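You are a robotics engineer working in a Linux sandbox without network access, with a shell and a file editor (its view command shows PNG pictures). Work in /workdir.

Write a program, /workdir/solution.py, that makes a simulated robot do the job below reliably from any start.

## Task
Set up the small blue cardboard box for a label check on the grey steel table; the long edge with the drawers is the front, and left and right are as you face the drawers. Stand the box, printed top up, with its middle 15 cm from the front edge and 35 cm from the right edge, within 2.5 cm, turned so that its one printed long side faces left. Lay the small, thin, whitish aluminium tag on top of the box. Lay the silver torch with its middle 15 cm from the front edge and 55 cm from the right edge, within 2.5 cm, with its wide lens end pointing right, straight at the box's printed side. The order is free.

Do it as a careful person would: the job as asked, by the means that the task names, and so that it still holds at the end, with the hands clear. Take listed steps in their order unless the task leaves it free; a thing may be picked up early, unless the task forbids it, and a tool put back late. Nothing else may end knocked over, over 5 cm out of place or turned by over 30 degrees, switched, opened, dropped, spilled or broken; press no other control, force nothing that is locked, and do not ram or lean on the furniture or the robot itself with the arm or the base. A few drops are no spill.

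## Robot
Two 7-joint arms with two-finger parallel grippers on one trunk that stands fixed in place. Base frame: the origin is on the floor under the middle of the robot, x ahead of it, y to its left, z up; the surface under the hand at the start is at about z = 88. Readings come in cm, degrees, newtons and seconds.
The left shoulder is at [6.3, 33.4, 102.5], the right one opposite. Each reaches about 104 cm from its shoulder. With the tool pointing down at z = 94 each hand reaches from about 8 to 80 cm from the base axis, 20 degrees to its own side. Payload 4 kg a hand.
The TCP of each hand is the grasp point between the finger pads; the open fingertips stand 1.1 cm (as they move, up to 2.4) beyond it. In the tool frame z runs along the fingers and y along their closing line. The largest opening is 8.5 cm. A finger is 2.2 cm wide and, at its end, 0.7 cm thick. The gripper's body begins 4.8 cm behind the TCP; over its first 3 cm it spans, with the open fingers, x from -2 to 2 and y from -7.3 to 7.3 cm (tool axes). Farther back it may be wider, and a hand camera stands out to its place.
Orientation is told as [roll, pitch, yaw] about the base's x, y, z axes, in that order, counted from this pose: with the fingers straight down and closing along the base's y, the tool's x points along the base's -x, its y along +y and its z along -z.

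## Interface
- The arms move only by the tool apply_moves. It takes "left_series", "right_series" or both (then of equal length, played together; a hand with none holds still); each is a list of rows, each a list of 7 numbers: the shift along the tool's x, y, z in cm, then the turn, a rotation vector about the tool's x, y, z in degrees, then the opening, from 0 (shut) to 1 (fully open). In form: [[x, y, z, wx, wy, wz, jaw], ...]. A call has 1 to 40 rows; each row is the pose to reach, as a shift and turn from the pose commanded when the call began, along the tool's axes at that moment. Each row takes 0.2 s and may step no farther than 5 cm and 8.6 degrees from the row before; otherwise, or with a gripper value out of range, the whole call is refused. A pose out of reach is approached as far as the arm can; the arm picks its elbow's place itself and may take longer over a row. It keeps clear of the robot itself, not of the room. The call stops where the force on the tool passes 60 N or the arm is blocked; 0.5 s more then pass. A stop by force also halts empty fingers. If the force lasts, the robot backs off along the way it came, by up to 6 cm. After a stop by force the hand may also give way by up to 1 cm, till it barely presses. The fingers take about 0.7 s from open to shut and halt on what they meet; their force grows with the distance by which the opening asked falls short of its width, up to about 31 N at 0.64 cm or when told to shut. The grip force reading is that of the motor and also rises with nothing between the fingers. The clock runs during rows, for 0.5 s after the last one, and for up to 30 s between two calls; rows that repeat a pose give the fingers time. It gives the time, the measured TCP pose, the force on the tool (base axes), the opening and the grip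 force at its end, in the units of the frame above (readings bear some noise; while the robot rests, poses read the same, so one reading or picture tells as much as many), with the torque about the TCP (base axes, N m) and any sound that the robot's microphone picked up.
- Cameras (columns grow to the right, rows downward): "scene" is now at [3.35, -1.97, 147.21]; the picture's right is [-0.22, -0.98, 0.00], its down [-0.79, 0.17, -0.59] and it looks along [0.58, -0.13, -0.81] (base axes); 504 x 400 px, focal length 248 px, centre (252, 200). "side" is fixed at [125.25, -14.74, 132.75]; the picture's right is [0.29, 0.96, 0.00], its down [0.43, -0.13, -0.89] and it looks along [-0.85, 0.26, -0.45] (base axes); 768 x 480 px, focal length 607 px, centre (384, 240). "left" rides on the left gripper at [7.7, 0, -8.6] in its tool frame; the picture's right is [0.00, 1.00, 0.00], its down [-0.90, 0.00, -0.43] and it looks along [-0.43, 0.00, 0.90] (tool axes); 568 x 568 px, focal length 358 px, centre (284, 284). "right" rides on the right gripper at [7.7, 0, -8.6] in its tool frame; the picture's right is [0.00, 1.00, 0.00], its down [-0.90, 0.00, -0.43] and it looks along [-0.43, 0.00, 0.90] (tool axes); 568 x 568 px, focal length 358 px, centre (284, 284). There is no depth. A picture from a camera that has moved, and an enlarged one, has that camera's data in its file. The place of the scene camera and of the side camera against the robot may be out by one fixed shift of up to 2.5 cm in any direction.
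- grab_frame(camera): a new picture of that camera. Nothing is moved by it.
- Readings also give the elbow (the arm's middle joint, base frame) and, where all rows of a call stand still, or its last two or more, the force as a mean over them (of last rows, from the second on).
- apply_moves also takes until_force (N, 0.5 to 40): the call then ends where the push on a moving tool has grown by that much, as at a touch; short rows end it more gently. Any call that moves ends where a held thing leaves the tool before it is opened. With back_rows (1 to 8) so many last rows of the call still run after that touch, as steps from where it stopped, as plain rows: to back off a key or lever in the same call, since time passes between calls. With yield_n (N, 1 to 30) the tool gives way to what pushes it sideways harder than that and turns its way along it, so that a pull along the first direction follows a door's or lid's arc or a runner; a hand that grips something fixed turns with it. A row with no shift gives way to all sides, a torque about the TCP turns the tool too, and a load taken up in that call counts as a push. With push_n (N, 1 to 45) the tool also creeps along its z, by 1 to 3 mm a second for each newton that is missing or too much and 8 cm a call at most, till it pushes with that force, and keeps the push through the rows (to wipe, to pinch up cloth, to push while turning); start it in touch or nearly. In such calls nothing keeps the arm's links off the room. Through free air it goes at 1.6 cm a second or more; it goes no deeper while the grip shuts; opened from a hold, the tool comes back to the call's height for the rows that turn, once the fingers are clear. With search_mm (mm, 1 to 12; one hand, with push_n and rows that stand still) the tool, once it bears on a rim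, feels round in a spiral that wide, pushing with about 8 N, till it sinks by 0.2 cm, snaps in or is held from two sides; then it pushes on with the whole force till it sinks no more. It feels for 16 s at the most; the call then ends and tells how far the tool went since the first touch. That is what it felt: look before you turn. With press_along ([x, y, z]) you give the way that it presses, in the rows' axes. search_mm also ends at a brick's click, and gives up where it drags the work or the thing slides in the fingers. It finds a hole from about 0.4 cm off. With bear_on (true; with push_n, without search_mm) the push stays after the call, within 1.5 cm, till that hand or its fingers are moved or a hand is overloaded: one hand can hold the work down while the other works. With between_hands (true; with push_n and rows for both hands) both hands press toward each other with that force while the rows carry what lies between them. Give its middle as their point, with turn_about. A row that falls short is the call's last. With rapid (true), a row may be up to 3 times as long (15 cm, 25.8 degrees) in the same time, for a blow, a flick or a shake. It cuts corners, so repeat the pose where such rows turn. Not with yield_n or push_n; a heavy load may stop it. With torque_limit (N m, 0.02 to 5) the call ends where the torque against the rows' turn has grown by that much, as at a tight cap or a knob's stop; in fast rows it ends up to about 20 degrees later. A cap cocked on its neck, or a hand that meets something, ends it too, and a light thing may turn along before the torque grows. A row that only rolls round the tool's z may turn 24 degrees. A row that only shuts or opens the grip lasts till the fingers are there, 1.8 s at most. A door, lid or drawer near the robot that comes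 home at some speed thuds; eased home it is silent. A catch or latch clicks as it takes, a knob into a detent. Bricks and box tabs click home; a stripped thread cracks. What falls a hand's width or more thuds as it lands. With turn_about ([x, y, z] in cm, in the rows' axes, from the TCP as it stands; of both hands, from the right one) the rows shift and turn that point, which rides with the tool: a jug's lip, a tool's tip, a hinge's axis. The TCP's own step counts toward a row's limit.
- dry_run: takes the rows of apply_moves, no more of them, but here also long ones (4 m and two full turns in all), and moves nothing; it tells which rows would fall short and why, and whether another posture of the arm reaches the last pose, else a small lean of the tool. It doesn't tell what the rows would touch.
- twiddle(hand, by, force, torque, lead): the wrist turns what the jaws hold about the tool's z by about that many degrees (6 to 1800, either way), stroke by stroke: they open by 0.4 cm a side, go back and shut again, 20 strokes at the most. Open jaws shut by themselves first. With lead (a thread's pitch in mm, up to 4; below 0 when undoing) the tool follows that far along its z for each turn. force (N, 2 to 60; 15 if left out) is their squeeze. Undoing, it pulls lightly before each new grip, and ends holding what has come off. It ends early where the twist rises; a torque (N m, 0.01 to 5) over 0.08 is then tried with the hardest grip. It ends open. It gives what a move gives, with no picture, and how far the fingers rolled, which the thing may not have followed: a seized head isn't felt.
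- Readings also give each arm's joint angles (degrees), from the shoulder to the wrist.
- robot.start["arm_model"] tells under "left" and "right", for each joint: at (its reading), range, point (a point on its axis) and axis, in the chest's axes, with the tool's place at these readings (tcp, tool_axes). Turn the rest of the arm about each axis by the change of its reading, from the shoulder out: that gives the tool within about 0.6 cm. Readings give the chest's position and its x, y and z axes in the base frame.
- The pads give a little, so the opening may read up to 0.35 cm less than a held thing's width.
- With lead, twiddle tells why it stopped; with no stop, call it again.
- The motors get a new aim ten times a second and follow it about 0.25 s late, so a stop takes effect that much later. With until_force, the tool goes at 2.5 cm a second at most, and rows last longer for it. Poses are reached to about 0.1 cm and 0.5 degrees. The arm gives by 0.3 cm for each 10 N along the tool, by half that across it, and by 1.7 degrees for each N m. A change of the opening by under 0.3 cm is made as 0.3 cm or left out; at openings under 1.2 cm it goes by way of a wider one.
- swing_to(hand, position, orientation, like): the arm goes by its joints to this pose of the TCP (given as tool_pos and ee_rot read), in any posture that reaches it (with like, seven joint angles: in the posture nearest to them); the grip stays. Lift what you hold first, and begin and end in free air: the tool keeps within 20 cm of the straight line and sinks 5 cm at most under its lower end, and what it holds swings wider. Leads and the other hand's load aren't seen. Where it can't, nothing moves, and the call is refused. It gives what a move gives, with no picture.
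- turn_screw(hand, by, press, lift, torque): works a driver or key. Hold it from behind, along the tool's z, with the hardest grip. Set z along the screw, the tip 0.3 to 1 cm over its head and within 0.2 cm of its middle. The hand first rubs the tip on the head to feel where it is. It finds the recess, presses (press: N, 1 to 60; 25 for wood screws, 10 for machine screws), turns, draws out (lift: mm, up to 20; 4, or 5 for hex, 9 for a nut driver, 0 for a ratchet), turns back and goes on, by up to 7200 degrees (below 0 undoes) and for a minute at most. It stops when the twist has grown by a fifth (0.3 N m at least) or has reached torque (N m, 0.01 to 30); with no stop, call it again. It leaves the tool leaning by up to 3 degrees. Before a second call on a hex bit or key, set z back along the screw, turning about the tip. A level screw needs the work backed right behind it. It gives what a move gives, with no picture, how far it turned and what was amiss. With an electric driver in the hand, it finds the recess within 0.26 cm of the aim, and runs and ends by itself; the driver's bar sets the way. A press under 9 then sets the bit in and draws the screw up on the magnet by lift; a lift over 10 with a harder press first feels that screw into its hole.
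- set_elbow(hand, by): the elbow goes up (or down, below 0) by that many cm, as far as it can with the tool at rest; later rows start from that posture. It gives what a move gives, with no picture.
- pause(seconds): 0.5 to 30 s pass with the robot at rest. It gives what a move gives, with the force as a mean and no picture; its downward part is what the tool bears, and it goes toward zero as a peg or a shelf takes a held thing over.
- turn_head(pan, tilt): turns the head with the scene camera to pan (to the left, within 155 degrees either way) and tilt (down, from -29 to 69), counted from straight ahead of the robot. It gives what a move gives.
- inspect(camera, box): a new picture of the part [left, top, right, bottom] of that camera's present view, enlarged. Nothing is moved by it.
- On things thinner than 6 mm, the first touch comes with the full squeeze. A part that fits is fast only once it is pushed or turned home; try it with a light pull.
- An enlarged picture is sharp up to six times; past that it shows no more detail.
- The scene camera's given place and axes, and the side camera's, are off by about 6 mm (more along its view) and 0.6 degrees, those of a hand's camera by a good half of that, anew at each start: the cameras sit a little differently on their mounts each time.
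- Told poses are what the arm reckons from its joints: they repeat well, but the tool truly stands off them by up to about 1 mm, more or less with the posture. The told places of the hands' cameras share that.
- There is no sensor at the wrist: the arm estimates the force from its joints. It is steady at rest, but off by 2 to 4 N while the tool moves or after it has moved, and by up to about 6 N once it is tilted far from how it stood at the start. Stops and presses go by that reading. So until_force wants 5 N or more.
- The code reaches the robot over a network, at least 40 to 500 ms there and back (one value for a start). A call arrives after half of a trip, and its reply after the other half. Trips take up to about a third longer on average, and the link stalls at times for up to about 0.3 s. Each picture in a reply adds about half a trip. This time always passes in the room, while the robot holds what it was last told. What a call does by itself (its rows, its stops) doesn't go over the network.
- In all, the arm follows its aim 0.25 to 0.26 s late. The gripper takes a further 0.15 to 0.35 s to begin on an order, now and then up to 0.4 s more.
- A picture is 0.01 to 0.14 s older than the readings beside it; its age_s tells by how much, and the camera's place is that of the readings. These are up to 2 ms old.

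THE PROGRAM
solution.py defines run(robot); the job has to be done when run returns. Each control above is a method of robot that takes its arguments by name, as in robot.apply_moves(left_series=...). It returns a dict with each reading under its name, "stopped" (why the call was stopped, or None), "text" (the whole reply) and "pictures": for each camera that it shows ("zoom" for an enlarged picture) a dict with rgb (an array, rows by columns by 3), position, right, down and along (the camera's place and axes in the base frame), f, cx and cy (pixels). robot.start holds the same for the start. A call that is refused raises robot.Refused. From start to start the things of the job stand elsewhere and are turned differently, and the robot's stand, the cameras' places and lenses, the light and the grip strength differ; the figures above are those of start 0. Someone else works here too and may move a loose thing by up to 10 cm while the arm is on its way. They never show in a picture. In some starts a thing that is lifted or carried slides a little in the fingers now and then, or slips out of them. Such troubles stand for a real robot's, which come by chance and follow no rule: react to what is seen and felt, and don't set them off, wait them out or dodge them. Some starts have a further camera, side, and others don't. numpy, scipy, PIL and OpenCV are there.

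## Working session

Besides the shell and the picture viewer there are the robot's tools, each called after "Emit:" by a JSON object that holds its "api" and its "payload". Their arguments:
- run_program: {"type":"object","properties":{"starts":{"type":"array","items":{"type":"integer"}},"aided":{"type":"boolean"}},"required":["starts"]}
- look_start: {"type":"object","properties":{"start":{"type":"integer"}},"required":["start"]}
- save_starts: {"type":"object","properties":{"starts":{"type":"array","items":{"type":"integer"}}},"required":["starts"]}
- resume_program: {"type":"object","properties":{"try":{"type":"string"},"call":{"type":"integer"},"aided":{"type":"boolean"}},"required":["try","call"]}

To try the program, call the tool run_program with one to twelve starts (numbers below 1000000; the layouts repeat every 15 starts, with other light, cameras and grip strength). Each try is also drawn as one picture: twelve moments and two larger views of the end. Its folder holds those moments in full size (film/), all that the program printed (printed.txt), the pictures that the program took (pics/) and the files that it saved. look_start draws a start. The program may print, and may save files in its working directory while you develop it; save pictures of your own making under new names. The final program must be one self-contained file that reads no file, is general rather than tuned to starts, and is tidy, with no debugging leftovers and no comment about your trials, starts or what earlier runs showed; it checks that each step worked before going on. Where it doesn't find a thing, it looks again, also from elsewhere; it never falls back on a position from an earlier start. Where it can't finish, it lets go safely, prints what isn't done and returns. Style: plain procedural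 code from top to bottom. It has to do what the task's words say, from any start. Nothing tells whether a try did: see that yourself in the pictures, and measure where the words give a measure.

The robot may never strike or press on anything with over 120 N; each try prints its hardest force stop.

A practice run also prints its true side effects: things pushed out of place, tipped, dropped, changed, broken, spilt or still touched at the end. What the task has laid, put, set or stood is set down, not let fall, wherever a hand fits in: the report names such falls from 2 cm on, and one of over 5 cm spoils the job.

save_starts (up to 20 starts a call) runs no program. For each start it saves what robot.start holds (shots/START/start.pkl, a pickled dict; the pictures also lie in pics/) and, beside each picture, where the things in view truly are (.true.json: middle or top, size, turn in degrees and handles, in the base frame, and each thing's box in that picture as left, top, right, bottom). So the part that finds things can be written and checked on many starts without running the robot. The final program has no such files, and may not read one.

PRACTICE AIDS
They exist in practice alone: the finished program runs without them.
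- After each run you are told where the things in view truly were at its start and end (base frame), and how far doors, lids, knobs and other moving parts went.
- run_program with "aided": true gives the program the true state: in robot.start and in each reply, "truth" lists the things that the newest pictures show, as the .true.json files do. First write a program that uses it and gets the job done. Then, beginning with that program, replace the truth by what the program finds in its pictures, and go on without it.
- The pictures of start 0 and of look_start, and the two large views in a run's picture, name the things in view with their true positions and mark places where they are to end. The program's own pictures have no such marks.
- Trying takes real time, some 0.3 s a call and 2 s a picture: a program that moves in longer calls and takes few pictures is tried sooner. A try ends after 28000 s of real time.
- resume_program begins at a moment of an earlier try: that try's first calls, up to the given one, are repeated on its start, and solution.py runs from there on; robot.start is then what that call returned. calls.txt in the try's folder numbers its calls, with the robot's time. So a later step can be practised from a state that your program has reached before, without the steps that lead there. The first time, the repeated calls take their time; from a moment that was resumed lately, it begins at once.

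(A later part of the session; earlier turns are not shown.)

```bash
    st,T=load(s); tt=truetable(T['marking out table'])
    S.state.update(table=tt,things={N[n]:tp(t) for n,t in T.items() if n in N},print='seen',clutter=None,failed=[],working=None)
    out=[]
    for k in range(8):
        todo=[n for n in S.SIZE if not S.in_place(n)]
        if not todo: break
        t=time.time(); o=S.plan_step(todo[0])
        if not o: out.append('NONE'); break
        out.append('%s %s p%d t%d %s %.1fs'%(o[0],o[1]['hand'][0],o[1]['pitch'],o[1]['cost']-o[1]['pitch'],np.round(np.r_[S.from_edges(tt,o[2][:2]),S.wrap(o[2][3]-tt[2])]).astype(int),time.time()-t))
        S.state['things'][o[0]]=o[2]; S.state['working']=o[1]['hand']
    print(s,' | '.join(out))
E
python3 t_off.py
```

```text
2.3159995 [ 28.71 -19.52  45.  ] [ 28.3  -21.18  45.  ] 2.264662504196167
[ 28.66 -21.06  44.54] [45.22 15.53] 1.6676974296569824
box (np.float64(0.6958046555519104), np.float32(1.0), array([57.26, -4.27, 88.  , 46.5 ]))
tag (np.float64(0.9184159636497498), np.float32(1.0), array([74.23,  6.61, 88.  , 13.5 ]))
torch (np.float64(0.8340043425559998), np.float32(1.0), array([ 84.18,  10.46,  88.  , 316.5 ]))
box (np.float64(0.8577637132493724), np.float32(0.78776735), array([57.5 , -3.72, 88.  , 42.75]))
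tag (np.float64(0.4258826673030853), np.float32(1.0), array([ 42.26, -31.93,  88.  , 135.  ]))
torch (np.float64(0.44538265466690063), np.float32(1.0), array([49.63, -2.62, 88.  , 40.5 ]))
466 7.499999999999999 15.100000000000003 21.09999999999999 33.5
2.286493 [ 25.74 -23.48  45.  ] [ 24.8  -24.78  45.  ] 1.999776840209961
[ 25.35 -25.    45.24] [45.3  15.36] 2.063955068588257
box (np.float64(0.8582180286747317), np.float32(0.99355584), array([ 46.4 , -18.94,  88.  ,  46.5 ]))
tag (np.float64(0.9525279998779297), np.float32(1.0), array([65.51,  4.29, 88.  , 37.5 ]))
torch (np.float64(0.8992539048194885), np.float32(1.0), array([ 83.48,   7.74,  88.  , 316.5 ]))
box (np.float64(0.767951488494873), np.float32(1.0), array([ 46.32, -18.77,  88.  ,  44.25]))
tag (np.float64(0.49973243474960327), np.float32(1.0), array([ 51.55, -23.11,  88.  ,  42.  ]))
torch (np.float64(0.38600480556488037), np.float32(1.0), array([ 42.28,  -7.95,  88.  , 228.  ]))
468 9.899999999999995 17.1 21.499999999999996 33.5
0 box r p0 t0 [35 15 90] 0.2s | tag l p20 t0 [35 15 90] 0.3s | torch l p25 t0 [  52   11 -135] 0.6s | torch r p40 t0 [  55   15 -180] 0.1s
1 box r p5 t0 [35 15 90] 0.2s | tag l p15 t0 [ 35  15 -90] 0.3s | torch l p30 t0 [  52   11 -135] 0.6s | torch r p25 t0 [  55   15 -180] 0.1s
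2 box r p0 t0 [35 15 90] 0.2s | tag r p15 t0 [35 15 90] 0.3s | torch l p25 t0 [  52   11 -135] 0.6s | torch r p25 t0 [  55   15 -180] 0.1s
3 box r p0 t0 [35 15 90] 0.2s | tag r p0 t0 [35 15 90] 0.3s | torch l p15 t0 [  52   11 -135] 0.7s | torch l p10 t0 [  55   15 -180] 0.1s
4 box r p0 t0 [35 15 90] 0.2s | tag l p10 t0 [35 15 90] 0.3s | torch l p25 t0 [  52   11 -135] 0.6s | torch r p25 t0 [  55   15 -180] 0.1s
5 box r p0 t0 [35 15 90] 0.2s | tag r p15 t0 [35 15 90] 0.3s | torch l p25 t0 [  52   11 -135] 0.6s | torch r p15 t0 [  55   15 -180] 0.1s
6 box l p0 t0 [35 15 90] 0.2s | tag l p10 t0 [35 15 90] 0.4s | torch l p0 t0 [  55   15 -180] 0.1s
7 box r p0 t0 [35 15 90] 0.2s | tag l p10 t0 [35 15 90] 0.3s | torch l p20 t0 [  52   11 -135] 0.6s | torch r p35 t0 [  55   15 -180] 0.1s
8 box l p0 t0 [35 15 90] 0.2s | tag l p0 t0 [ 35  15 -90] 0.3s | torch l p0 t0 [  55   15 -180] 0.1s
9 box r p0 t0 [35 15 90] 0.2s | tag l p20 t0 [ 35  15 -90] 0.3s | torch l p30 t0 [  52   11 -135] 0.5s | torch r p40 t0 [  55   15 -180] 0.1s
10 box r p0 t0 [35 15 90] 0.2s | tag r p0 t0 [ 35  15 -90] 0.3s | torch l p15 t0 [  52   11 -135] 0.7s | torch l p10 t0 [  55   15 -180] 0.1s
11 box r p0 t0 [35 15 90] 0.2s | tag l p10 t0 [35 15 90] 0.3s | torch l p15 t0 [  52   11 -150] 0.7s | torch l p15 t0 [  55   15 -180] 0.1s
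12 box r p0 t0 [35 15 90] 0.2s | tag l p15 t0 [35 15 90] 0.3s | torch l p25 t0 [  52   11 -135] 0.6s | torch r p25 t0 [  55   15 -180] 0.1s
13 box l p0 t0 [35 15 90] 0.2s | tag l p0 t0 [ 35  15 -90] 0.3s | torch l p15 t0 [  56   14 -120] 0.7s | torch l p0 t0 [  55   15 -180] 0.1s
14 box r p0 t0 [35 15 90] 0.2s | tag l p10 t0 [35 15 90] 0.4s | torch l p15 t0 [  52   14 -150] 0.7s | torch r p25 t0 [  55   15 -180] 0.1s
```

```bash
cd /workdir && ls && wc -l main.py devtail.py && sed -n 1,420p main.py
```

```text
devtail.py
lib_dev.py
main.py
old
parts
pics
runs
shots
solution.py
start0
t1.py
t_off.py
t_table.py
t_things.py
vis.py
  921 main.py
   78 devtail.py
  999 total
"""Set up the blue box, the aluminium tag and the torch for a label check.

Lengths are in cm and angles in degrees, in the base frame.
  table  [x, y, heading]        front right corner; heading runs left along the front edge.
                                (u, v) are the distances from the right and the front edge.
  thing  [x, y, z, heading]     middle of its underside; heading runs along its length. The
                                torch's points to the lens; the box's printed side faces
                                heading - 90.
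  pose   [x, y, z, yaw, pitch]  of a hand; a positive pitch leans the fingers toward its camera.
"""
import cv2
import numpy as np
from scipy.spatial import cKDTree
from scipy.spatial.transform import Rotation

# The job
TABLE_Z = 88.0
TABLE_SIZE = (110.0, 60.0)
SIZE = {"box": (9.0, 6.0, 5.0), "tag": (7.0, 4.0, 0.3), "torch": (16.7, 4.4, 4.4)}
TORCH_PROFILE = [(-8.3, 1.3), (-7.9, 1.5), (2.5, 1.5), (4.7, 2.17), (8.3, 2.2)]
GOAL = {"box": (35.0, 15.0, 90.0), "torch": (55.0, 15.0, 180.0)}
GOAL_DISTANCE, GOAL_ANGLE = 1.2, 5.0
MOST_STEPS = 24

# The robot
HANDS = ("left", "right")
SHOULDER = {"left": np.array([6.0, 33.0, 102.5]), "right": np.array([6.0, -33.0, 102.5])}
PARKED = {"left": np.array([38.0, 45.0, 120.0, 135.0, 0.0]), "right": np.array([38.0, -45.0, 120.0, 225.0, 0.0])}
WRIST_TO_TCP = 31.0
REACH = 72.3
WIDE_OPEN = 8.5
CAMERA_AT = np.array([7.7, 0.0, -8.6])
CAMERA_AXES = np.array([[0.0, 1.0, 0.0], [-0.903, 0.0, -0.43], [-0.43, 0.0, 0.903]])
TRAVEL_Z = TABLE_Z + 12.0

# Seeing
MID_HEIGHT = {"box": 2.5, "tag": 0.3, "torch": 1.9}
LEAST_SCORE = {"box": 0.5, "tag": 0.5, "torch": 0.55}
CLUTTER_HEIGHT = 3.5

# Gripping. Ways to take each thing: (turn of the jaws, width, shift along it, opening before, cost)
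GRIPS = {"box": [(0, 6.0, 0.0, 8.5, 0), (0, 6.0, 0.0, 7.3, 12), (0, 6.0, 2.8, 7.5, 25), (0, 6.0, -2.8, 7.5, 25)],
         "tag": [(0, 4.0, 0.0, 5.8, 0), (0, 4.0, 0.0, 5.1, 15), (90, 7.0, 0.0, 8.5, 30),
                 (0, 4.0, 2.0, 5.4, 40), (0, 4.0, -2.0, 5.4, 40)],
         "torch": [(0, 3.0, -2.5, 5.8, 0), (0, 3.0, -2.5, 4.4, 15), (0, 3.0, -5.2, 5.2, 30)]}
GRIP_HEIGHT = {"box": 2.8, "tag": 0.1, "torch": 1.8}
TIP_HEIGHT = {"box": 1.2, "tag": 0.0, "torch": 0.3}
SQUEEZE = {"box": 0.35, "tag": 1.0, "torch": 1.0}
PITCHES = range(0, 56, 5)
LIFTS = (2.0, 3.5, 5.0, 6.6)

state = {}


# ---------------------------------------------------------------- geometry

def wrap(angle, period=360.0):
    return (angle + period / 2) % period - period / 2


def unit(angle):
    return np.stack([np.cos(np.radians(angle)), np.sin(np.radians(angle))], -1)


def length(vectors):
    return np.linalg.norm(vectors, axis=-1)


def joined(vectors, *values):
    """Append further coordinates to each vector."""
    return np.concatenate([vectors] + [np.broadcast_to(value, vectors.shape[:-1])[..., None] for value in values], -1)


def grid(*axes):
    return np.stack(np.meshgrid(*axes), -1).reshape(-1, len(axes)).astype(float)


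def on_table(table, u, v):
    return table[:2] + np.multiply.outer(u, unit(table[2])) + np.multiply.outer(v, unit(table[2] - 90))


def from_edges(table, xy):
    return (xy - table[:2]) @ unit(table[2]), (xy - table[:2]) @ unit(table[2] - 90)


def inside_table(xy, margin=0.0):
    u, v = from_edges(state["table"], xy)
    return (np.minimum(u, v) > margin) & (u < TABLE_SIZE[0] - margin) & (v < TABLE_SIZE[1] - margin)


def thing_axes(thing):
    return np.array([[*unit(thing[3]), 0], [*unit(thing[3] + 90), 0], [0, 0, 1]])


def placed(points, thing):
    return points @ thing_axes(thing) + thing[:3]


def tool_axes(pose):
    """Rows are the tool's x, y and z."""
    cos, sin = unit(pose[4])
    ahead = unit(pose[3])
    return np.array([[*(-cos * ahead), sin], [-ahead[1], ahead[0], 0.0], [*(-sin * ahead), -cos]])


def backed(pose, by):
    """The pose drawn back along the fingers."""
    lean = unit(pose[..., 4])
    back = joined(lean[..., 1:] * unit(pose[..., 3]), lean[..., 0], 0.0, 0.0)
    return pose + np.asarray(by)[..., None] * back


def raised(pose, by):
    return pose + np.array([0, 0, by, 0, 0])


def drawn_clear(pose, least=9.0):
    """The pose drawn back till the hand can travel freely."""
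    return backed(pose, np.maximum(least, (TRAVEL_Z - pose[..., 2]) / unit(pose[..., 4])[..., 0]))


def tip_length(opening):
    """How far the fingertips stand beyond the TCP; they swing on an arc."""
    return np.sqrt(5.7 ** 2 - (opening / 2 - 0.6) ** 2) - 3.27


def arm_layout(hand, pose):
    """Distance and bearing of the wrist from the shoulder."""
    wrist = backed(pose, WRIST_TO_TCP)[..., :3] - SHOULDER[hand]
    return length(wrist), np.degrees(np.arctan2(wrist[..., 1], wrist[..., 0]))


def unwound(hand, pose):
    """The same pose with the yaw counted within the one turn that the wrist allows."""
    bearing = arm_layout(hand, pose)[1]
    return joined(pose[..., :3], bearing + (pose[..., 3] - bearing) % 360, pose[..., 4])


def strain(hand, pose):
    """A cost that grows toward the arm's limits, and is infinite past them."""
    stretch, bearing = arm_layout(hand, pose)
    twist = abs(pose[..., 3] - bearing - 180)
    ahead = backed(pose, WRIST_TO_TCP)[..., 0] - SHOULDER[hand][0]
    within = (stretch > 32) & (stretch < REACH) & (twist < 145) & (ahead > 15)
    return np.where(within, 2.5 * np.maximum(stretch - 67, 0) + 0.2 * np.maximum(twist - 110, 0), np.inf)


# ---------------------------------------------------------------- moving

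def measured(hand):
    turn = Rotation.from_euler("xyz", state["reply"][hand + "_ee_rot"], degrees=True)
    return np.array(state["reply"][hand + "_tool_pos"], float), turn.apply(np.diag([-1.0, 1.0, -1.0]))


def hand_pose(hand):
    position, axes = measured(hand)
    pose = np.r_[position, np.degrees([np.arctan2(-axes[1, 0], axes[1, 1]), np.arcsin(axes[0, 2])])]
    roll = state["reply"][hand + "_joint angles"][6]
    expected = arm_layout(hand, pose)[1] + 180 + (roll if hand == "right" else -roll)
    pose[3] = expected + wrap(pose[3] - expected)
    return pose


def opening_of(hand):
    return state["reply"][hand + "_opening"]


def play(robot, hand, rows, opening, **options):
    jaw = min(opening / WIDE_OPEN, 1.0)
    series = [[float(value) for value in (*row, jaw)] for row in rows]
    state["reply"] = robot.apply_moves(**{hand + "_series": series}, **options)
    return not state["reply"]["stopped"]


def move(robot, hand, poses, opening, step=4.0, turn=7.5, **options):
    """Go through the poses in straight lines. True if the hand got to the last one."""
    track = [hand_pose(hand)]
    for pose in poses:
        begin, change = track[-1], pose - track[-1]
        count = int(np.ceil(max(length(change[:3]) / step, length(change[3:]) / turn, 1)))
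        track += [begin + change * (index + 1) / count for index in range(count)]
    del track[0]
    while track:
        position, axes = measured(hand)
        first_yaw, rows = track[0][3], []
        while track and len(rows) < 40 and abs(track[0][3] - first_yaw) < 150:
            pose = track.pop(0)
            spin = Rotation.from_matrix(axes @ tool_axes(pose).T).as_rotvec(degrees=True)
            rows.append([*(axes @ (pose[:3] - position)), *spin])
        if not play(robot, hand, rows, opening, **options):
            return False
    miss = hand_pose(hand) - poses[-1]
    return length(miss[:3]) < 0.8 and length(miss[3:]) < 3


def set_jaws(robot, hand, opening, rise=0.0):
    play(robot, hand, [[*(measured(hand)[1] @ [0, 0, rise]), 0, 0, 0]] * 3, opening)


def unfold(robot, hand):
    """Park an arm by its joints, with the elbow up."""
    pose = PARKED[hand]
    bearing = arm_layout(hand, pose)[1]
    side = 1 if hand == "right" else -1
    posture = [side * bearing, 5, 0, 75, 0, 100, side * (pose[3] - bearing - 180)]
    try:
        state["reply"] = robot.swing_to(hand=hand, position=pose[:3].tolist(), like=[float(q) for q in posture],
                                        orientation=[0.0, 0.0, float(wrap(pose[3]))])
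    except robot.Refused:
        move(robot, hand, [pose], WIDE_OPEN)


def withdraw(robot, hand):
    """Draw an empty hand back out of the things' height."""
    pose = hand_pose(hand)
    if pose[2] < TRAVEL_Z - 0.5:
        move(robot, hand, [drawn_clear(pose, 0.0)], opening_of(hand), step=2.0)


def travel(robot, hand, pose):
    """Bring an empty hand to a pose above the things, with the other one parked."""
    other = state["working"]
    if other not in (None, hand):
        withdraw(robot, other)
        move(robot, other, [np.r_[PARKED[other][:3], np.clip(hand_pose(other)[3], 90, 270), 0]], WIDE_OPEN)
    state["working"] = hand
    withdraw(robot, hand)
    if move(robot, hand, [pose], WIDE_OPEN):
        return True
    if not state["reply"]["stopped"] and hand_pose(hand)[2] > TRAVEL_Z - 1:
        move(robot, hand, [drawn_clear(hand_pose(hand))], WIDE_OPEN)
        unfold(robot, hand)
        return move(robot, hand, [pose], WIDE_OPEN)
    return False


def lower(robot, hand, pose, opening, beyond):
    """Go down to the pose by feel, and up to `beyond` cm farther. Gives the height left over."""
    for force in (6, 9):
        if hand_pose(hand)[2] > pose[2] + 0.7:
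            move(robot, hand, [backed(pose, 0.5 if beyond else 0.0)], opening, step=0.4, until_force=force)
    if beyond and hand_pose(hand)[2] < pose[2] + 0.7:
        for force in (5, 7):
            if hand_pose(hand)[2] > pose[2] + 0.15:
                move(robot, hand, [raised(pose, -beyond)], opening, step=0.1, until_force=force)
    return hand_pose(hand)[2] - pose[2]


# ---------------------------------------------------------------- pictures

def take_picture(robot, camera):
    picture = dict(robot.grab_frame(camera=camera)["pictures"][camera])
    picture["rgb"] = np.asarray(picture["rgb"], np.float32)
    if camera in HANDS:
        picture["opening"] = opening_of(camera)
    return picture


def project(picture, points):
    offset = points - picture["position"]
    scale = picture["f"] / np.maximum(offset @ picture["along"], 0.1)
    return np.stack([picture["cx"] - 0.5 + scale * (offset @ picture["right"]),
                     picture["cy"] - 0.5 + scale * (offset @ picture["down"])], -1).astype(np.float32)


def visible(picture, points, margin=0.0):
    """Which points lie in the picture and are not behind the gripper."""
    column, row = np.moveaxis(project(picture, points), -1, 0)
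    height, width = picture["rgb"].shape[:2]
    seen = (np.minimum(column, row) > margin) & (column < width - 1 - margin) & (row < height - 1 - margin)
    if "opening" in picture:
        tips = np.array([[x, picture["opening"] / 2, tip_length(picture["opening"])] for x in (1.1, -1.1)])
        tips = (tips - CAMERA_AT) @ CAMERA_AXES.T
        tips = picture["f"] * tips[:, :2] / tips[:, 2:]
        below, aside = row - picture["cy"] + margin, abs(column - picture["cx"]) + margin
        seen &= (below < 0.58 * picture["f"]) & ((below < tips[0, 1] - 14) | (aside < tips[1, 0] - 10))
    return seen


def view_of(picture, points, blur):
    """Brightness, blueness and redness at a 2-D array of points, and where these are visible."""
    depth = (points[len(points) // 2, points.shape[1] // 2] - picture["position"]) @ picture["along"]
    pixels = max(blur * picture["f"] / max(depth, 10.0), 0.6)
    red, green, blue = cv2.split(cv2.GaussianBlur(picture["rgb"], (0, 0), pixels) + 10)
    image = cv2.merge([np.log(red + green + blue), (blue - red) / (blue + red), (red - green) / (red + green)])
    view = cv2.remap(image, project(picture, points), None, cv2.INTER_LINEAR, borderMode=cv2.BORDER_REPLICATE)
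    return *cv2.split(view), visible(picture, points, 1 + 1.5 * pixels).astype(np.float32)


def slopes(image):
    return cv2.Sobel(image, cv2.CV_32F, 1, 0, scale=0.125), cv2.Sobel(image, cv2.CV_32F, 0, 1, scale=0.125)


def edges(image, floor):
    """The gradient, scaled so that every clear edge counts about 1."""
    across, down = slopes(image)
    norm = np.sqrt(across ** 2 + down ** 2 + floor ** 2)
    return across / norm, down / norm


def unsigned(across, down):
    """Edge directions with the angle doubled, so that dark to light equals light to dark."""
    norm = np.hypot(across, down) + 1e-6
    return (across ** 2 - down ** 2) / norm, 2 * across * down / norm


def colourfulness(blueness, redness):
    return np.clip(10 * np.hypot(blueness + 0.03, 1.5 * redness) - 0.9, 0, 1)


# ---------------------------------------------------------------- finding the table

def table_from_afar(picture):
    """Fit the table's rectangle. The front is the long edge that shows the dark drawers to the robot."""
    cell = 0.7
    u, v = np.meshgrid(np.arange(-130, 130, cell), np.arange(-10, 130, cell))
    long, short = (int(size / cell / 2) for size in TABLE_SIZE)
    best = (0.0, None)
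    for heading in range(181):
        points = joined(on_table(np.array([0.0, 0.0, heading]), u, v), TABLE_Z)
        light, _, redness, seen = view_of(picture, points, 0.0)
        light_u, light_v = edges(light, 0.04)
        red_u, red_v = edges(redness, 0.006)
        front = cv2.blur(seen * (light_v - abs(light_u)), (2 * long, 1))
        right = cv2.blur(seen * np.maximum(light_u - abs(light_v), abs(red_u) - abs(red_v)), (1, 2 * short))
        back = cv2.blur(seen * np.maximum(abs(light_v) - abs(light_u), abs(red_v) - abs(red_u)), (2 * long, 1))
        busy = cv2.blur(seen * (light_u ** 2 + light_v ** 2) + 0.3 * (1 - seen), (2 * long - 16, 2 * short - 16))
        score = (1.5 * np.roll(front, short, 0) + np.roll(right, long, 1) - busy
                 + 0.5 * np.roll(cv2.dilate(back, np.ones((9, 1))), -short, 0))[short:-short, long:-long]
        at = np.unravel_index(score.argmax(), score.shape)
        if score[at] > best[0]:
            best = (score[at], np.r_[points[at][:2], heading])
    return best


def edge_stretch(picture, table, front):
    """Points on the visible part of the front or the right edge; none if it doesn't show clearly."""
    along, inward = np.meshgrid(np.arange(3, TABLE_SIZE[0 if front else 1] - 8, 0.25), np.arange(-8, 8, 0.08))
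    best = (0.55, np.zeros((0, 2)))
    for turn in np.arange(-4, 4.1, 0.2):
        xy = on_table(table + [0, 0, turn], *((along, inward) if front else (inward, along)))
        light, _, _, seen = view_of(picture, joined(xy, TABLE_Z), 0.08)
        step = (edges(light, 0.03)[1] * seen).sum(1) / np.maximum(seen.sum(1), 80)
        score = np.array([step[row] - abs(step[row + 6:row + 40]).max(initial=0) / 2 for row in range(len(step))])
        row = score.argmax()
        if score[row] > best[0]:
            best = (score[row], xy[row][seen[row] > 0])
    return best[1]


def table_from_above(pictures, table):
    front, right = (np.vstack([edge_stretch(picture, table, side) for picture in pictures]) for side in (True, False))
    if len(front) < 160 or len(right) < 60:
        return None
    table = table - [0, 0, np.degrees(np.arctan(np.polyfit(*from_edges(table, front), 1)[0]))]
    return np.r_[on_table(table, from_edges(table, right)[0].mean(), from_edges(table, front)[1].mean()), table[2]]


def find_table(robot):
    pan, tilt = state["reply"]["head pan, tilt"]
    for turn in (0, 25, -25, 50, -50):
        if turn:
            state["reply"] = robot.turn_head(pan=pan + turn, tilt=tilt)
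        score, rough = table_from_afar(take_picture(robot, "scene"))
        if score < 0.9:
            continue
        pictures = [look_over(robot, rough, (-5, 26), (-5, 28)), look_over(robot, rough, (20, 76), (-3, 30))]
        pictures = [picture for picture in pictures if picture]
        state["table"] = table_from_above(pictures, rough) if pictures else None
        if state["table"] is not None:
            return pictures
    return []


# ---------------------------------------------------------------- finding the things

def convex_pieces(name):
    if name == "torch":
        ring = unit(np.arange(0, 360, 15))
        rings = [np.c_[np.full(len(ring), s), r * ring + [0, 1.87 + 0.042 * s]] for s, r in TORCH_PROFILE]
        return [np.vstack(pair) for pair in zip(rings, rings[1:])]
    long, wide, high = SIZE[name]
    return [grid([-long / 2, long / 2], [-wide / 2, wide / 2], [0.0, high] if name == "box" else [high])]


def silhouette(name, thing, eye, half, cell):
    """The thing as seen from the eye, drawn on a level square of cells through its middle."""
    mask = np.zeros((4 * half + 2, 4 * half + 2), np.float32)
    for piece in convex_pieces(name):
        rays = placed(piece, thing) - eye
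        outline = eye[:2] + rays[:, :2] * (thing[2] + MID_HEIGHT[name] - eye[2]) / rays[:, 2:]
        corners = 2 * ((outline - thing[:2]) / cell + half + 0.25)
        cv2.fillConvexPoly(mask, cv2.convexHull(np.round(16 * corners).astype(np.int32)), 1.0, shift=4)
    return cv2.resize(mask, None, fx=0.5, fy=0.5, interpolation=cv2.INTER_AREA)


def match_shape(picture, name, near, reach, headings, cell):
    """Slide the thing's outline over the picture. Gives (score, weakest side, visible share, thing), best first."""
    half = int((np.hypot(*SIZE[name][:2]) / 2 + min(SIZE[name][2], 3) + 0.7) / cell)
    steps = np.arange(-int(reach / cell) - half, int(reach / cell) + half + 1) * cell
    xy = near[:2] + np.stack(np.meshgrid(steps, steps), -1)
    light, blueness, redness, seen = view_of(picture, joined(xy, near[2] + MID_HEIGHT[name]), cell)
    if name == "box":
        edge = edges(np.clip(blueness, 0.03, 0.25), 0.015)
        filling = 0.3 * np.clip(5 * blueness, 0, 1) - 0.2
    else:
        edge = edges(light, 0.025)
        busy = edge[0] ** 2 + edge[1] ** 2
        filling = (0.4 * busy - 0.25 if name == "torch" else -0.4 * busy) - colourfulness(blueness, redness)
    field = cv2.merge([*(unsigned(*edge) if name == "torch" else edge), filling]) * seen[..., None]
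    centres = xy[half:-half, half:-half]
    off_table = 9.0 * ~inside_table(centres, -1.0)
    found = []
    for heading in headings:
        mask = silhouette(name, np.r_[near[:3], heading], picture["position"], half, cell)
        normal = np.dstack(slopes(mask))
        rim = length(normal)
        core = cv2.erode(mask, np.ones((5, 5)))
        outline = np.dstack(unsigned(*cv2.split(normal))) if name == "torch" else normal
        score = cv2.matchTemplate(field, np.dstack([outline / rim.sum(), core / core.sum()]), cv2.TM_CCORR) - off_table
```

```bash
cd /workdir && sed -n 420,921p main.py
```

```text
        score = cv2.matchTemplate(field, np.dstack([outline / rim.sum(), core / core.sum()]), cv2.TM_CCORR) - off_table
        row, column = np.unravel_index(score.argmax(), score.shape)
        window = np.s_[row:row + len(mask), column:column + len(mask)]
        agreement, shown = (field[window][..., :2] * outline).sum(-1), seen[window] * rim
        sides = [normal @ unit(heading + turn) > 0.7 * rim for turn in (0, 90, 180, 270)]
        weakest = min([agreement[side].sum() / shown[side].sum() for side in sides
                       if shown[side].sum() > 0.4 * rim[side].sum()], default=0.0)
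        found.append((score[row, column], weakest, shown.sum() / rim.sum(), np.r_[centres[row, column], near[2], heading]))
    return sorted(found, key=lambda entry: -entry[0])


def find_shape(picture, name, near, reach):
    """The best fit within reach of a place, coarse to fine. Gives (score, visible share, thing)."""
    period = 360 if name == "torch" else 180
    guesses = []
    for score, _, _, thing in match_shape(picture, name, near, reach, range(0, period, 6), 0.25):
        if score > 0.15 and all(length(thing[:2] - other[:2]) > 3 or abs(wrap(thing[3] - other[3], period)) > 25
                                for other in guesses):
            guesses.append(thing)
    best = (0.0, 0.0, None)
    for thing in guesses[:3]:
        fine = np.clip(length(picture["position"] - thing[:3]) / 280, 0.1, 0.18)
        thing = match_shape(picture, name, thing, 2.0, thing[3] + np.arange(-9, 10, 3), 0.2)[0][3]
        score, weakest, share, thing = match_shape(picture, name, thing, 0.7, thing[3] + np.linspace(-3, 3, 9), fine)[0]
        score = min(score / max(share, 0.7), weakest + (0.3 if name == "tag" else 0.6))
        if score > best[0]:
            best = (score, share, thing)
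    return best


def locate(picture, name, around, reach):
    """Look for a thing on the table, and for the tag on the box too. Notes it and gives True if it shows."""
    things = state["things"]
    fits = [find_shape(picture, name, np.r_[around, TABLE_Z], reach)]
    if name == "tag" and "box" in things:
        fits.append(find_shape(picture, name, things["box"][:3] + [0, 0, SIZE["box"][2]], 4.5))
    score, share, thing = max(fits, key=lambda fit: fit[0])
    if score < LEAST_SCORE[name] or share < 0.6:
        return False
    if name != "torch" and name in things:
        thing[3] = things[name][3] + wrap(thing[3] - things[name][3], 180)
    if name == "box" and (name not in things or abs(thing[3] - things[name][3]) > 45):
        state["print"] = "unknown"
    things[name] = thing
    return True


def relocate(picture, name):
    """Find a thing again near where it was, or forget its place."""
    found = locate(picture, name, state["things"][name][:2], 13.0)
    if not found:
        del state["things"][name]
    return found


def note_clutter(pictures):
    """Note where coloured or black things that are not part of the job lie on the table."""
    u, v = np.meshgrid(np.arange(1.5, TABLE_SIZE[0] - 1.5, 0.4), np.arange(1.5, TABLE_SIZE[1] - 1.5, 0.4))
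    points = joined(on_table(state["table"], u, v), TABLE_Z)
    taken, empty = np.zeros(u.shape, bool), np.zeros(u.shape, bool)
    for picture in pictures:
        light, blueness, redness, seen = view_of(picture, points, 0.2)
        seen = seen > 0
        if not seen.any():
            continue
        plain = [np.median(channel[seen]) for channel in (light, blueness, redness)]
        odd = (np.hypot(blueness - plain[1], 1.5 * (redness - plain[2])) > 0.1) | (light < plain[0] - 1.2)
        for name, thing in state["things"].items():
            for height in np.linspace(0, SIZE[name][2], 4):
                on_ray = points + (picture["position"] - points) * height / (picture["position"][2] - TABLE_Z)
                seen &= gaps_to(on_ray, name, thing) > 1.2
        taken |= odd & seen
        empty |= ~odd & seen
    taken = cv2.morphologyEx(np.uint8(taken & ~empty), cv2.MORPH_OPEN, np.ones((3, 3))) > 0
    state["clutter"] = cKDTree(points[taken][:, :2]) if taken.any() else None


# ---------------------------------------------------------------- choosing views

def look_from(robot, eyes, points):
    """Take a picture that shows the points from one of the eyes, by the handiest hand pose."""
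    options = []
    for yaw, pitch in grid(range(0, 360, 15), (0, 12, 25, 38)):
        axes = tool_axes([0, 0, 0, yaw, pitch])
        lens = dict(state["lens"], **dict(zip(("right", "down", "along"), CAMERA_AXES @ axes)))
        shown = visible(lens, points - eyes[:, None], 12).mean(1)
        for hand in HANDS:
            poses = unwound(hand, joined(eyes - CAMERA_AT @ axes, yaw, pitch))
            way = poses - hand_pose(hand)
            costs = (400 * (1 - shown) + strain(hand, poses) + length(way[:, :3]) / 4 + length(way[:, 3:]) / 8
                     + np.arange(len(eyes)) / 2 + (0 if state["working"] in (None, hand) else 15))
            costs[poses[:, 2] < TRAVEL_Z] = np.inf
            options.append((costs.min(), hand, poses[costs.argmin()]))
    for cost, hand, pose in sorted(options, key=lambda option: option[0])[:3]:
        if np.isfinite(cost) and travel(robot, hand, pose):
            return take_picture(robot, hand)
    return None


def look_over(robot, table, across, deep):
    """A picture from above of the part of the table between the given u and v."""
    patch = grid(np.linspace(*across, 5), np.linspace(*deep, 4))
    height = max(0.8 * (across[1] - across[0]), 1.15 * (deep[1] - deep[0]), 24.0)
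    shifts = grid((0, -6, 6, -14), (-6, 0, -12, -18), (0, 4))
    shifts = shifts[np.argsort(length(shifts - [0, -6, 0]))]
    eyes = joined(on_table(table, *(patch.mean(0) + shifts[:, :2]).T), TABLE_Z + height + shifts[:, 2])
    return look_from(robot, eyes, joined(on_table(table, *patch.T), TABLE_Z))


def search(robot):
    """Look over the table from several places for the things whose place isn't known."""
    for across, deep in (((22, 72), (0, 30)), ((2, 36), (2, 28)), ((28, 54), (2, 24)), ((46, 76), (2, 26)),
                         ((40, 84), (12, 42)), ((4, 46), (12, 42))):
        missing = [name for name in SIZE if name not in state["things"]]
        picture = missing and look_over(robot, state["table"], across, deep)
        for name in missing if picture else ():
            locate(picture, name, on_table(state["table"], np.mean(across), np.mean(deep)), 32.0)


def side_points(box, side):
    """Points on the box's long side that is believed to be printed (side 1) or plain (side -1)."""
    along, up = np.meshgrid(np.arange(-3.3, 3.3, 0.06), np.arange(1.0, 4.1, 0.06))
    return placed(np.dstack([along, np.full(along.shape, -side * SIZE["box"][1] / 2), up]), box)


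def print_contrast(picture, box, side):
    """How strongly light strokes stand out on a long side of the box; None if it doesn't show."""
    light, blueness, _, seen = view_of(picture, side_points(box, side), 0.06)
    if seen.mean() < 0.7 or np.median(blueness) < 0.08:
        return None
    return float((light - cv2.GaussianBlur(light, (0, 0), 6))[seen > 0].std())


def check_print(robot):
    """Look at the box's long sides to learn which one is printed."""
    for side in (1, -1):
        box = state["things"]["box"]
        turns, slants = grid((0, 20, -20, 40, -40), (42, 35)).T
        away = joined(np.sin(np.radians(slants))[:, None] * unit(box[3] - 90 * side + turns), np.cos(np.radians(slants)))
        eyes = box[:3] + [0, 0, 2.5] + 28 * away
        picture = look_from(robot, eyes, placed(1.2 * convex_pieces("box")[0], box))
        if not picture:
            continue
        if not relocate(picture, "box"):
            return
        box = state["things"]["box"]
        facing = unit(box[3] - 90 * side) @ (picture["position"][:2] - box[:2])
        contrast = print_contrast(picture, box, side) if facing > 10 else None
        if contrast is None:
            continue
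        printed = contrast > 0.05
        if printed != (side == 1):
            box[3] += 180
        state["print"] = "seen" if printed else "inferred"
        if printed:
            return


# ---------------------------------------------------------------- planning

def gaps_to(points, name, thing):
    size = np.array(SIZE[name])
    local = (points - thing[:3]) @ thing_axes(thing).T - [0, 0, size[2] / 2]
    return (abs(local) - size / 2).max(-1)


def gap_to_things(points, things):
    return min([gaps_to(points, name, thing).min() for name, thing in things.items()], default=9.0)


def gap_to_clutter(points):
    low = points[points[:, 2] < TABLE_Z + CLUTTER_HEIGHT + 0.5]
    return state["clutter"].query(low[:, :2])[0].min() if state["clutter"] and len(low) else 9.0


def body_points(name, thing):
    long, wide, _ = SIZE[name]
    return placed(grid(np.linspace(-long / 2, long / 2, 13), np.linspace(-wide / 2, wide / 2, 7), [0.1]), thing)


def gripper_points(pose, opening):
    finger = [(0.0, 0.0), (0.7, 0.0), (0.85, 1.0), (1.0, 2.0), (1.2, 3.0), (1.4, 3.75), (2.0, 4.4), (2.6, 5.0), (3.1, 6.0)]
    points = [[x, side * (opening / 2 + out), tip_length(opening) - back]
              for out, back in finger for side in (-1, 1) for x in np.linspace(-1.1, 1.1, 4) * (1.6 if back > 4 else 1)]
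    palm = grid((-2, 0, 2), np.linspace(-4, 4, 5), [-4.8])
    camera = grid((5.5, 7.5, 9.5), (-2, 0, 2), [-7.0])
    wrist = [joined(4.5 * unit(np.arange(0, 360, 30)), z) for z in range(-9, -32, -3)]
    return np.vstack([points, palm, camera, *wrist]) @ tool_axes(pose) + pose[:3]


def grasps_for(name):
    """Every way to hold the thing, each with the tool's pose in the thing's own frame."""
    grasps = []
    for turn, width, shift, opening, cost in GRIPS[name]:
        for yaw, pitch in grid((turn, turn + 180), PITCHES):
            cos, sin = unit(pitch)
            toward_corner = 1.1 * min(pitch / 15, 0.8) if name == "tag" else 0.0
            depth = (GRIP_HEIGHT[name] - TIP_HEIGHT[name] - (1.1 - toward_corner) * sin) / cos
            contact = np.array([-toward_corner, 0, tip_length(width) - depth])
            offset = [shift, 0, GRIP_HEIGHT[name]] - contact @ tool_axes([0, 0, 0, yaw, pitch])
            for hand in HANDS:
                grasps.append({"hand": hand, "offset": offset, "yaw": yaw, "pitch": pitch, "width": width,
                               "opening": opening, "cost": cost + pitch, "key": (hand, turn, shift, opening, yaw)})
    return grasps


def holding(grasp, thing):
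    """The hand's pose when it holds the thing by this grasp."""
    x, y, z = grasp["offset"]
    xy = thing[..., :2] + x * unit(thing[..., 3]) + y * unit(thing[..., 3] + 90)
    return unwound(grasp["hand"], joined(xy, thing[..., 2] + z, thing[..., 3] + grasp["yaw"], grasp["pitch"]))


def effort(grasp, thing, goal):
    """The cost of taking a thing to a goal by this grasp, as far as reach and turning go."""
    pick, place = holding(grasp, thing), holding(grasp, goal)
    worst = [np.max([strain(grasp["hand"], p) for p in (pose, raised(pose, LIFTS[0]), drawn_clear(pose))], 0)
             for pose in (pick, place)]
    return grasp["cost"] + np.maximum(*worst) + abs(place[..., 3] - pick[..., 3]) / 12


def crowding(grasp, thing, others):
    """A cost for how near the open hand comes to other things; infinite where it would touch."""
    pose = holding(grasp, thing)
    points = np.vstack([gripper_points(backed(pose, by), grasp["opening"]) for by in (0, 1.5, 3, 5)])
    beside = {name: other for name, other in others.items() if other[2] + SIZE[name][2] > thing[2] + 0.1}
    gap = gap_to_things(points, beside)
    return np.inf if gap < 0.3 else 40 * max(0.9 - gap, 0) + 60 * max(1.0 - gap_to_clutter(points), 0)


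def carry_path(name, grasp, thing, goal, others):
    """Poses from above the thing to above its goal: low, and higher only over what is in the way."""
    spin = holding(grasp, goal)[3] - holding(grasp, thing)[3]
    count = int(max(length(goal[:2] - thing[:2]), abs(spin) / 8)) + 2
    stations = np.linspace(np.r_[thing[:2], TABLE_Z, thing[3]], np.r_[goal[:2], TABLE_Z, thing[3] + spin], count)
    lifts = np.full(count, LIFTS[-1])
    for index, station in enumerate(stations):
        for lift in LIFTS[:-1]:
            held = station + [0, 0, lift, 0]
            points = np.vstack([body_points(name, held), gripper_points(holding(grasp, held), grasp["width"])])
            if min(gap_to_things(points, others), gap_to_clutter(points)) > (1.2 if name == "tag" else 0.6):
                lifts[index] = lift
                break
    poses = holding(grasp, stations)
    high = np.flatnonzero(lifts > LIFTS[0])
    if len(high):
        first, last = max(high[0] - 1, 0), min(high[-1] + 1, count - 1)
        parts = [raised(poses[:first + 1], LIFTS[0])[:None if first else 0], raised(poses[first:last + 1], lifts.max()),
                 raised(poses[last:], LIFTS[0])[:None if last < count - 1 else 0]]
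    else:
        parts = [raised(poses, LIFTS[0])]
    path = np.vstack([np.vstack([part[:-1:2], part[-1:]]) for part in parts])
    smooth = abs(np.diff(path[:, 3])).max(initial=0) < 30
    return path if smooth and np.isfinite(strain(grasp["hand"], path)).all() else None


def others_than(name, **changes):
    return {other: thing for other, thing in {**state["things"], **changes}.items() if other != name}


def plan_transfer(name, thing, goal, others):
    """The best (grasp, goal) that takes a thing to its goal in one go, or None."""
    goals = [goal, goal + [0, 0, 0, 180]] if name == "tag" else [goal]
    options = [(effort(grasp, thing, end) + 40 * state["failed"].count((name, grasp["key"]))
                + (0 if state["working"] in (None, grasp["hand"]) else 4), grasp, end)
               for grasp in grasps_for(name) for end in goals]
    staying = {other: place for other, place in others.items() if name != "box" or place[2] < TABLE_Z + 1}
    best = (np.inf, None)
    for cost, grasp, end in sorted(options, key=lambda option: option[0]):
        if cost >= best[0]:
            break
        cost += crowding(grasp, thing, others) + crowding(grasp, end, staying)
        if cost < best[0] and carry_path(name, grasp, thing, end, staying) is not None:
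            best = (cost, (grasp, end))
    return best[1]


def plan_stopover(name, goal):
    """A (grasp, spot) that takes a thing to a clear spot from which its goal is in reach, or None."""
    thing, others = state["things"][name], others_than(name)
    u, v, heading = grid(range(12, 76, 4), range(8, 29, 3), range(0, 360, 15)).T
    spots = joined(on_table(state["table"], u, v), TABLE_Z, state["table"][2] + heading)
    ends = [goal, goal + [0, 0, 0, 180]] if name == "tag" else [goal]
    grasps = grasps_for(name)
    there = [effort(grasp, thing, spots) for grasp in grasps if np.isfinite(effort(grasp, thing, thing))]
    onward = [effort(grasp, spots, end) for grasp in grasps for end in ends if np.isfinite(effort(grasp, end, end))]
    if not there or not onward:
        return None
    costs = np.min(there, 0) + np.min(onward, 0) + (length(spots[:, :2] - thing[:2]) + length(spots[:, :2] - goal[:2])) / 2
    tries = 0
    for index in np.argsort(costs)[:np.isfinite(costs).sum()]:
        points = body_points(name, spots[index])
        room = min(gap_to_things(points, others), gap_to_clutter(points), gap_to_things(points, {"box": goal_of("box")}))
        if room > (4.5 if name == "torch" else 6.0) and inside_table(points[:, :2], 3.5).all():
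            plan = plan_transfer(name, thing, spots[index], others)
            tries += 1
            if plan or tries == 6:
                return plan
    return None


def goal_of(name):
    if name == "tag":
        return state["things"]["box"] + [0, 0, SIZE["box"][2], 0]
    u, v, heading = GOAL[name]
    return np.r_[on_table(state["table"], u, v), TABLE_Z, state["table"][2] + heading]


def in_place(name):
    if name not in state["things"] or (name == "tag" and "box" not in state["things"]):
        return False
    thing, goal = state["things"][name], goal_of(name)
    if name == "tag":
        return bool((abs(thing_axes(goal) @ (thing[:3] - goal[:3])) < [1.8, 1.3, 0.5]).all())
    turned_right = abs(wrap(thing[3] - goal[3])) < GOAL_ANGLE and (name != "box" or state["print"] != "unknown")
    return turned_right and length(thing[:2] - goal[:2]) < GOAL_DISTANCE


def can_be_taken(name, others):
    thing = state["things"][name]
    return any(np.isfinite(effort(grasp, thing, thing)) and np.isfinite(crowding(grasp, thing, others))
               for grasp in grasps_for(name))


def plan_step(name):
    """The next transfer (name, grasp, goal) that brings a thing nearer to its goal, or None."""
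    goal, others = goal_of(name), others_than(name)
    on_top = [other for other, place in others.items() if place[2] > TABLE_Z + 1]
    in_the_way = [other for other, place in others.items() if name != "tag" and other not in on_top
                  and (gap_to_things(body_points(name, goal), {other: place}) < 1.0
                       or not can_be_taken(other, {name: goal}))]
    wanted = in_the_way[0] if in_the_way else name
    plan = None if in_the_way else plan_transfer(name, state["things"][name], goal, others)
    plan = plan or plan_stopover(wanted, goal_of(wanted))
    if plan:
        return wanted, *plan
    place = state["things"][wanted]
    for neighbour in sorted(others_than(wanted), key=lambda other: length(state["things"][other][:2] - place[:2])):
        if gap_to_things(body_points(wanted, place), {neighbour: state["things"][neighbour]}) < 6:
            plan = plan_stopover(neighbour, goal_of(neighbour))
            if plan:
                return neighbour, *plan
    return None


# ---------------------------------------------------------------- handling

def approach(robot, name, grasp):
    """Bring the open fingers just above the thing, looking on the way. False if it has to be planned anew."""
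    hand, planned = grasp["hand"], state["things"][name].copy()
    if not travel(robot, hand, drawn_clear(holding(grasp, planned))):
        state["failed"].append((name, grasp["key"]))
        return False
    for last_look in (False, True):
        if not relocate(take_picture(robot, hand), name):
            return False
        shift = state["things"][name] - planned
        if length(shift[:3]) > 1.5 or abs(wrap(shift[3])) > 8:
            return False
        if not last_look:
            move(robot, hand, [backed(holding(grasp, state["things"][name]), 5.0)], grasp["opening"], step=2.0)
    return True


def grip(robot, name, grasp):
    """Lower the fingers round the thing and shut them. True if they hold something of its width."""
    hand, opening, width = grasp["hand"], grasp["opening"], grasp["width"]
    thing = state["things"][name]
    pose = holding(grasp, thing)
    move(robot, hand, [backed(pose, 4.5)], opening)
    if name == "tag":
        # The tips swing down as they shut: feel for the surface, then rise by that much.
        swing = (tip_length(width) - tip_length(opening)) * unit(pose[4])[0]
        left = lower(robot, hand, raised(pose, -swing), opening, 0.8 if thing[2] < TABLE_Z + 1 else 0.1)
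        set_jaws(robot, hand, opening, swing)
    else:
        left = lower(robot, hand, pose, opening, 0.0)
    if left > 0.6:
        return False
    set_jaws(robot, hand, width - SQUEEZE[name])
    return still_held(name, grasp) and opening_of(hand) < width + 0.4


def still_held(name, grasp):
    return opening_of(grasp["hand"]) > grasp["width"] - min(0.6 * SQUEEZE[name], 0.4)


def set_down(robot, name, grasp, goal):
    """Carry the held thing to the goal and lower it till it bears. False if it was lost or blocked."""
    hand, thing = grasp["hand"], state["things"][name]
    squeeze = grasp["width"] - SQUEEZE[name]
    staying = {other: place for other, place in others_than(name).items() if name != "box" or place[2] < TABLE_Z + 1}
    path = carry_path(name, grasp, thing, goal, staying)
    if path is None:
        return False
    state["held"] = (name, grasp)
    if not (move(robot, hand, path[:1], squeeze, step=1.5) and still_held(name, grasp)):
        return False
    if not (move(robot, hand, path[1:], squeeze, step=2.5) and still_held(name, grasp)):
        return False
    if lower(robot, hand, holding(grasp, goal), squeeze, 0.6) > 1.5:
        return False
    state["held"] = None
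    return True


def let_go(robot):
    """Lower whatever the working hand still holds onto what lies below, then open."""
    if state["held"]:
        name, grasp = state["held"]
        state["held"] = None
        if still_held(name, grasp):
            pose = hand_pose(grasp["hand"])
            pose[2] = TABLE_Z + grasp["offset"][2]
            lower(robot, grasp["hand"], pose, grasp["width"] - SQUEEZE[name], 0.6)
        set_jaws(robot, grasp["hand"], grasp["opening"])


def transfer(robot, name, grasp, goal):
    hand = grasp["hand"]
    if not approach(robot, name, grasp):
        return
    if not grip(robot, name, grasp):
        state["failed"].append((name, grasp["key"]))
        set_jaws(robot, hand, grasp["opening"])
    elif set_down(robot, name, grasp, goal):
        state["things"][name] = goal.copy()
        set_jaws(robot, hand, grasp["opening"])
    else:
        state["things"][name][:2] = hand_pose(hand)[:2]
        state["things"][name][3] = hand_pose(hand)[3] - grasp["yaw"]
        let_go(robot)
        set_jaws(robot, hand, grasp["opening"])
    if name == "box":
        state["print"] = "inferred"
    pose = hand_pose(hand)
    move(robot, hand, [backed(pose, 4.5)], grasp["opening"], step=1.5)
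    move(robot, hand, [drawn_clear(pose, 11.0)], WIDE_OPEN)
    picture = take_picture(robot, hand)
    if name == "tag" and visible(picture, body_points("box", state["things"]["box"])).all():
        relocate(picture, "box")
    relocate(picture, name)
    if name == "box" and state["things"].get("tag", goal)[2] > TABLE_Z + 1:
        relocate(picture, "tag")


def final_check(robot):
    """Look at the whole set-up from above, with the hands clear of it."""
    picture = look_over(robot, state["table"], (27, 68), (4, 26))
    if picture:
        for name in SIZE:
            relocate(picture, name)
    return bool(picture) and all(in_place(name) for name in SIZE)


def do_job(robot):
    for hand in HANDS:
        unfold(robot, hand)
    pictures = find_table(robot)
    if not pictures:
        return False
    for picture in reversed(pictures):
        for name in SIZE:
            if name not in state["things"]:
                locate(picture, name, picture["position"][:2], 36.0)
    search(robot)
    note_clutter(pictures)
    for _ in range(MOST_STEPS):
        search(robot)
        if len(state["things"]) < len(SIZE):
            return False
        if state["print"] == "unknown" or (state["print"] == "inferred" and in_place("box")):
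            check_print(robot)
            continue
        to_do = [name for name in SIZE if not in_place(name)]
        if not to_do:
            if final_check(robot):
                return True
            continue
        step = plan_step(to_do[0])
        if not step:
            return False
        transfer(robot, *step)
    return False


def run(robot):
    lens = dict(robot.start["pictures"]["left"], position=np.zeros(3), opening=WIDE_OPEN)
    state.update(reply=robot.start, lens=lens, table=None, things={}, clutter=None, print="unknown",
                 working=None, held=None, failed=[])
    try:
        done = do_job(robot)
    except robot.Refused as refusal:
        print("The robot refused a move:", refusal)
        done = False
    if done:
        print("Done: the box, the tag and the torch are in place.")
        return
    let_go(robot)
    if state["working"]:
        withdraw(robot, state["working"])
    print("Not done:", ", ".join(name for name in SIZE if not in_place(name)) or "the final check")
```

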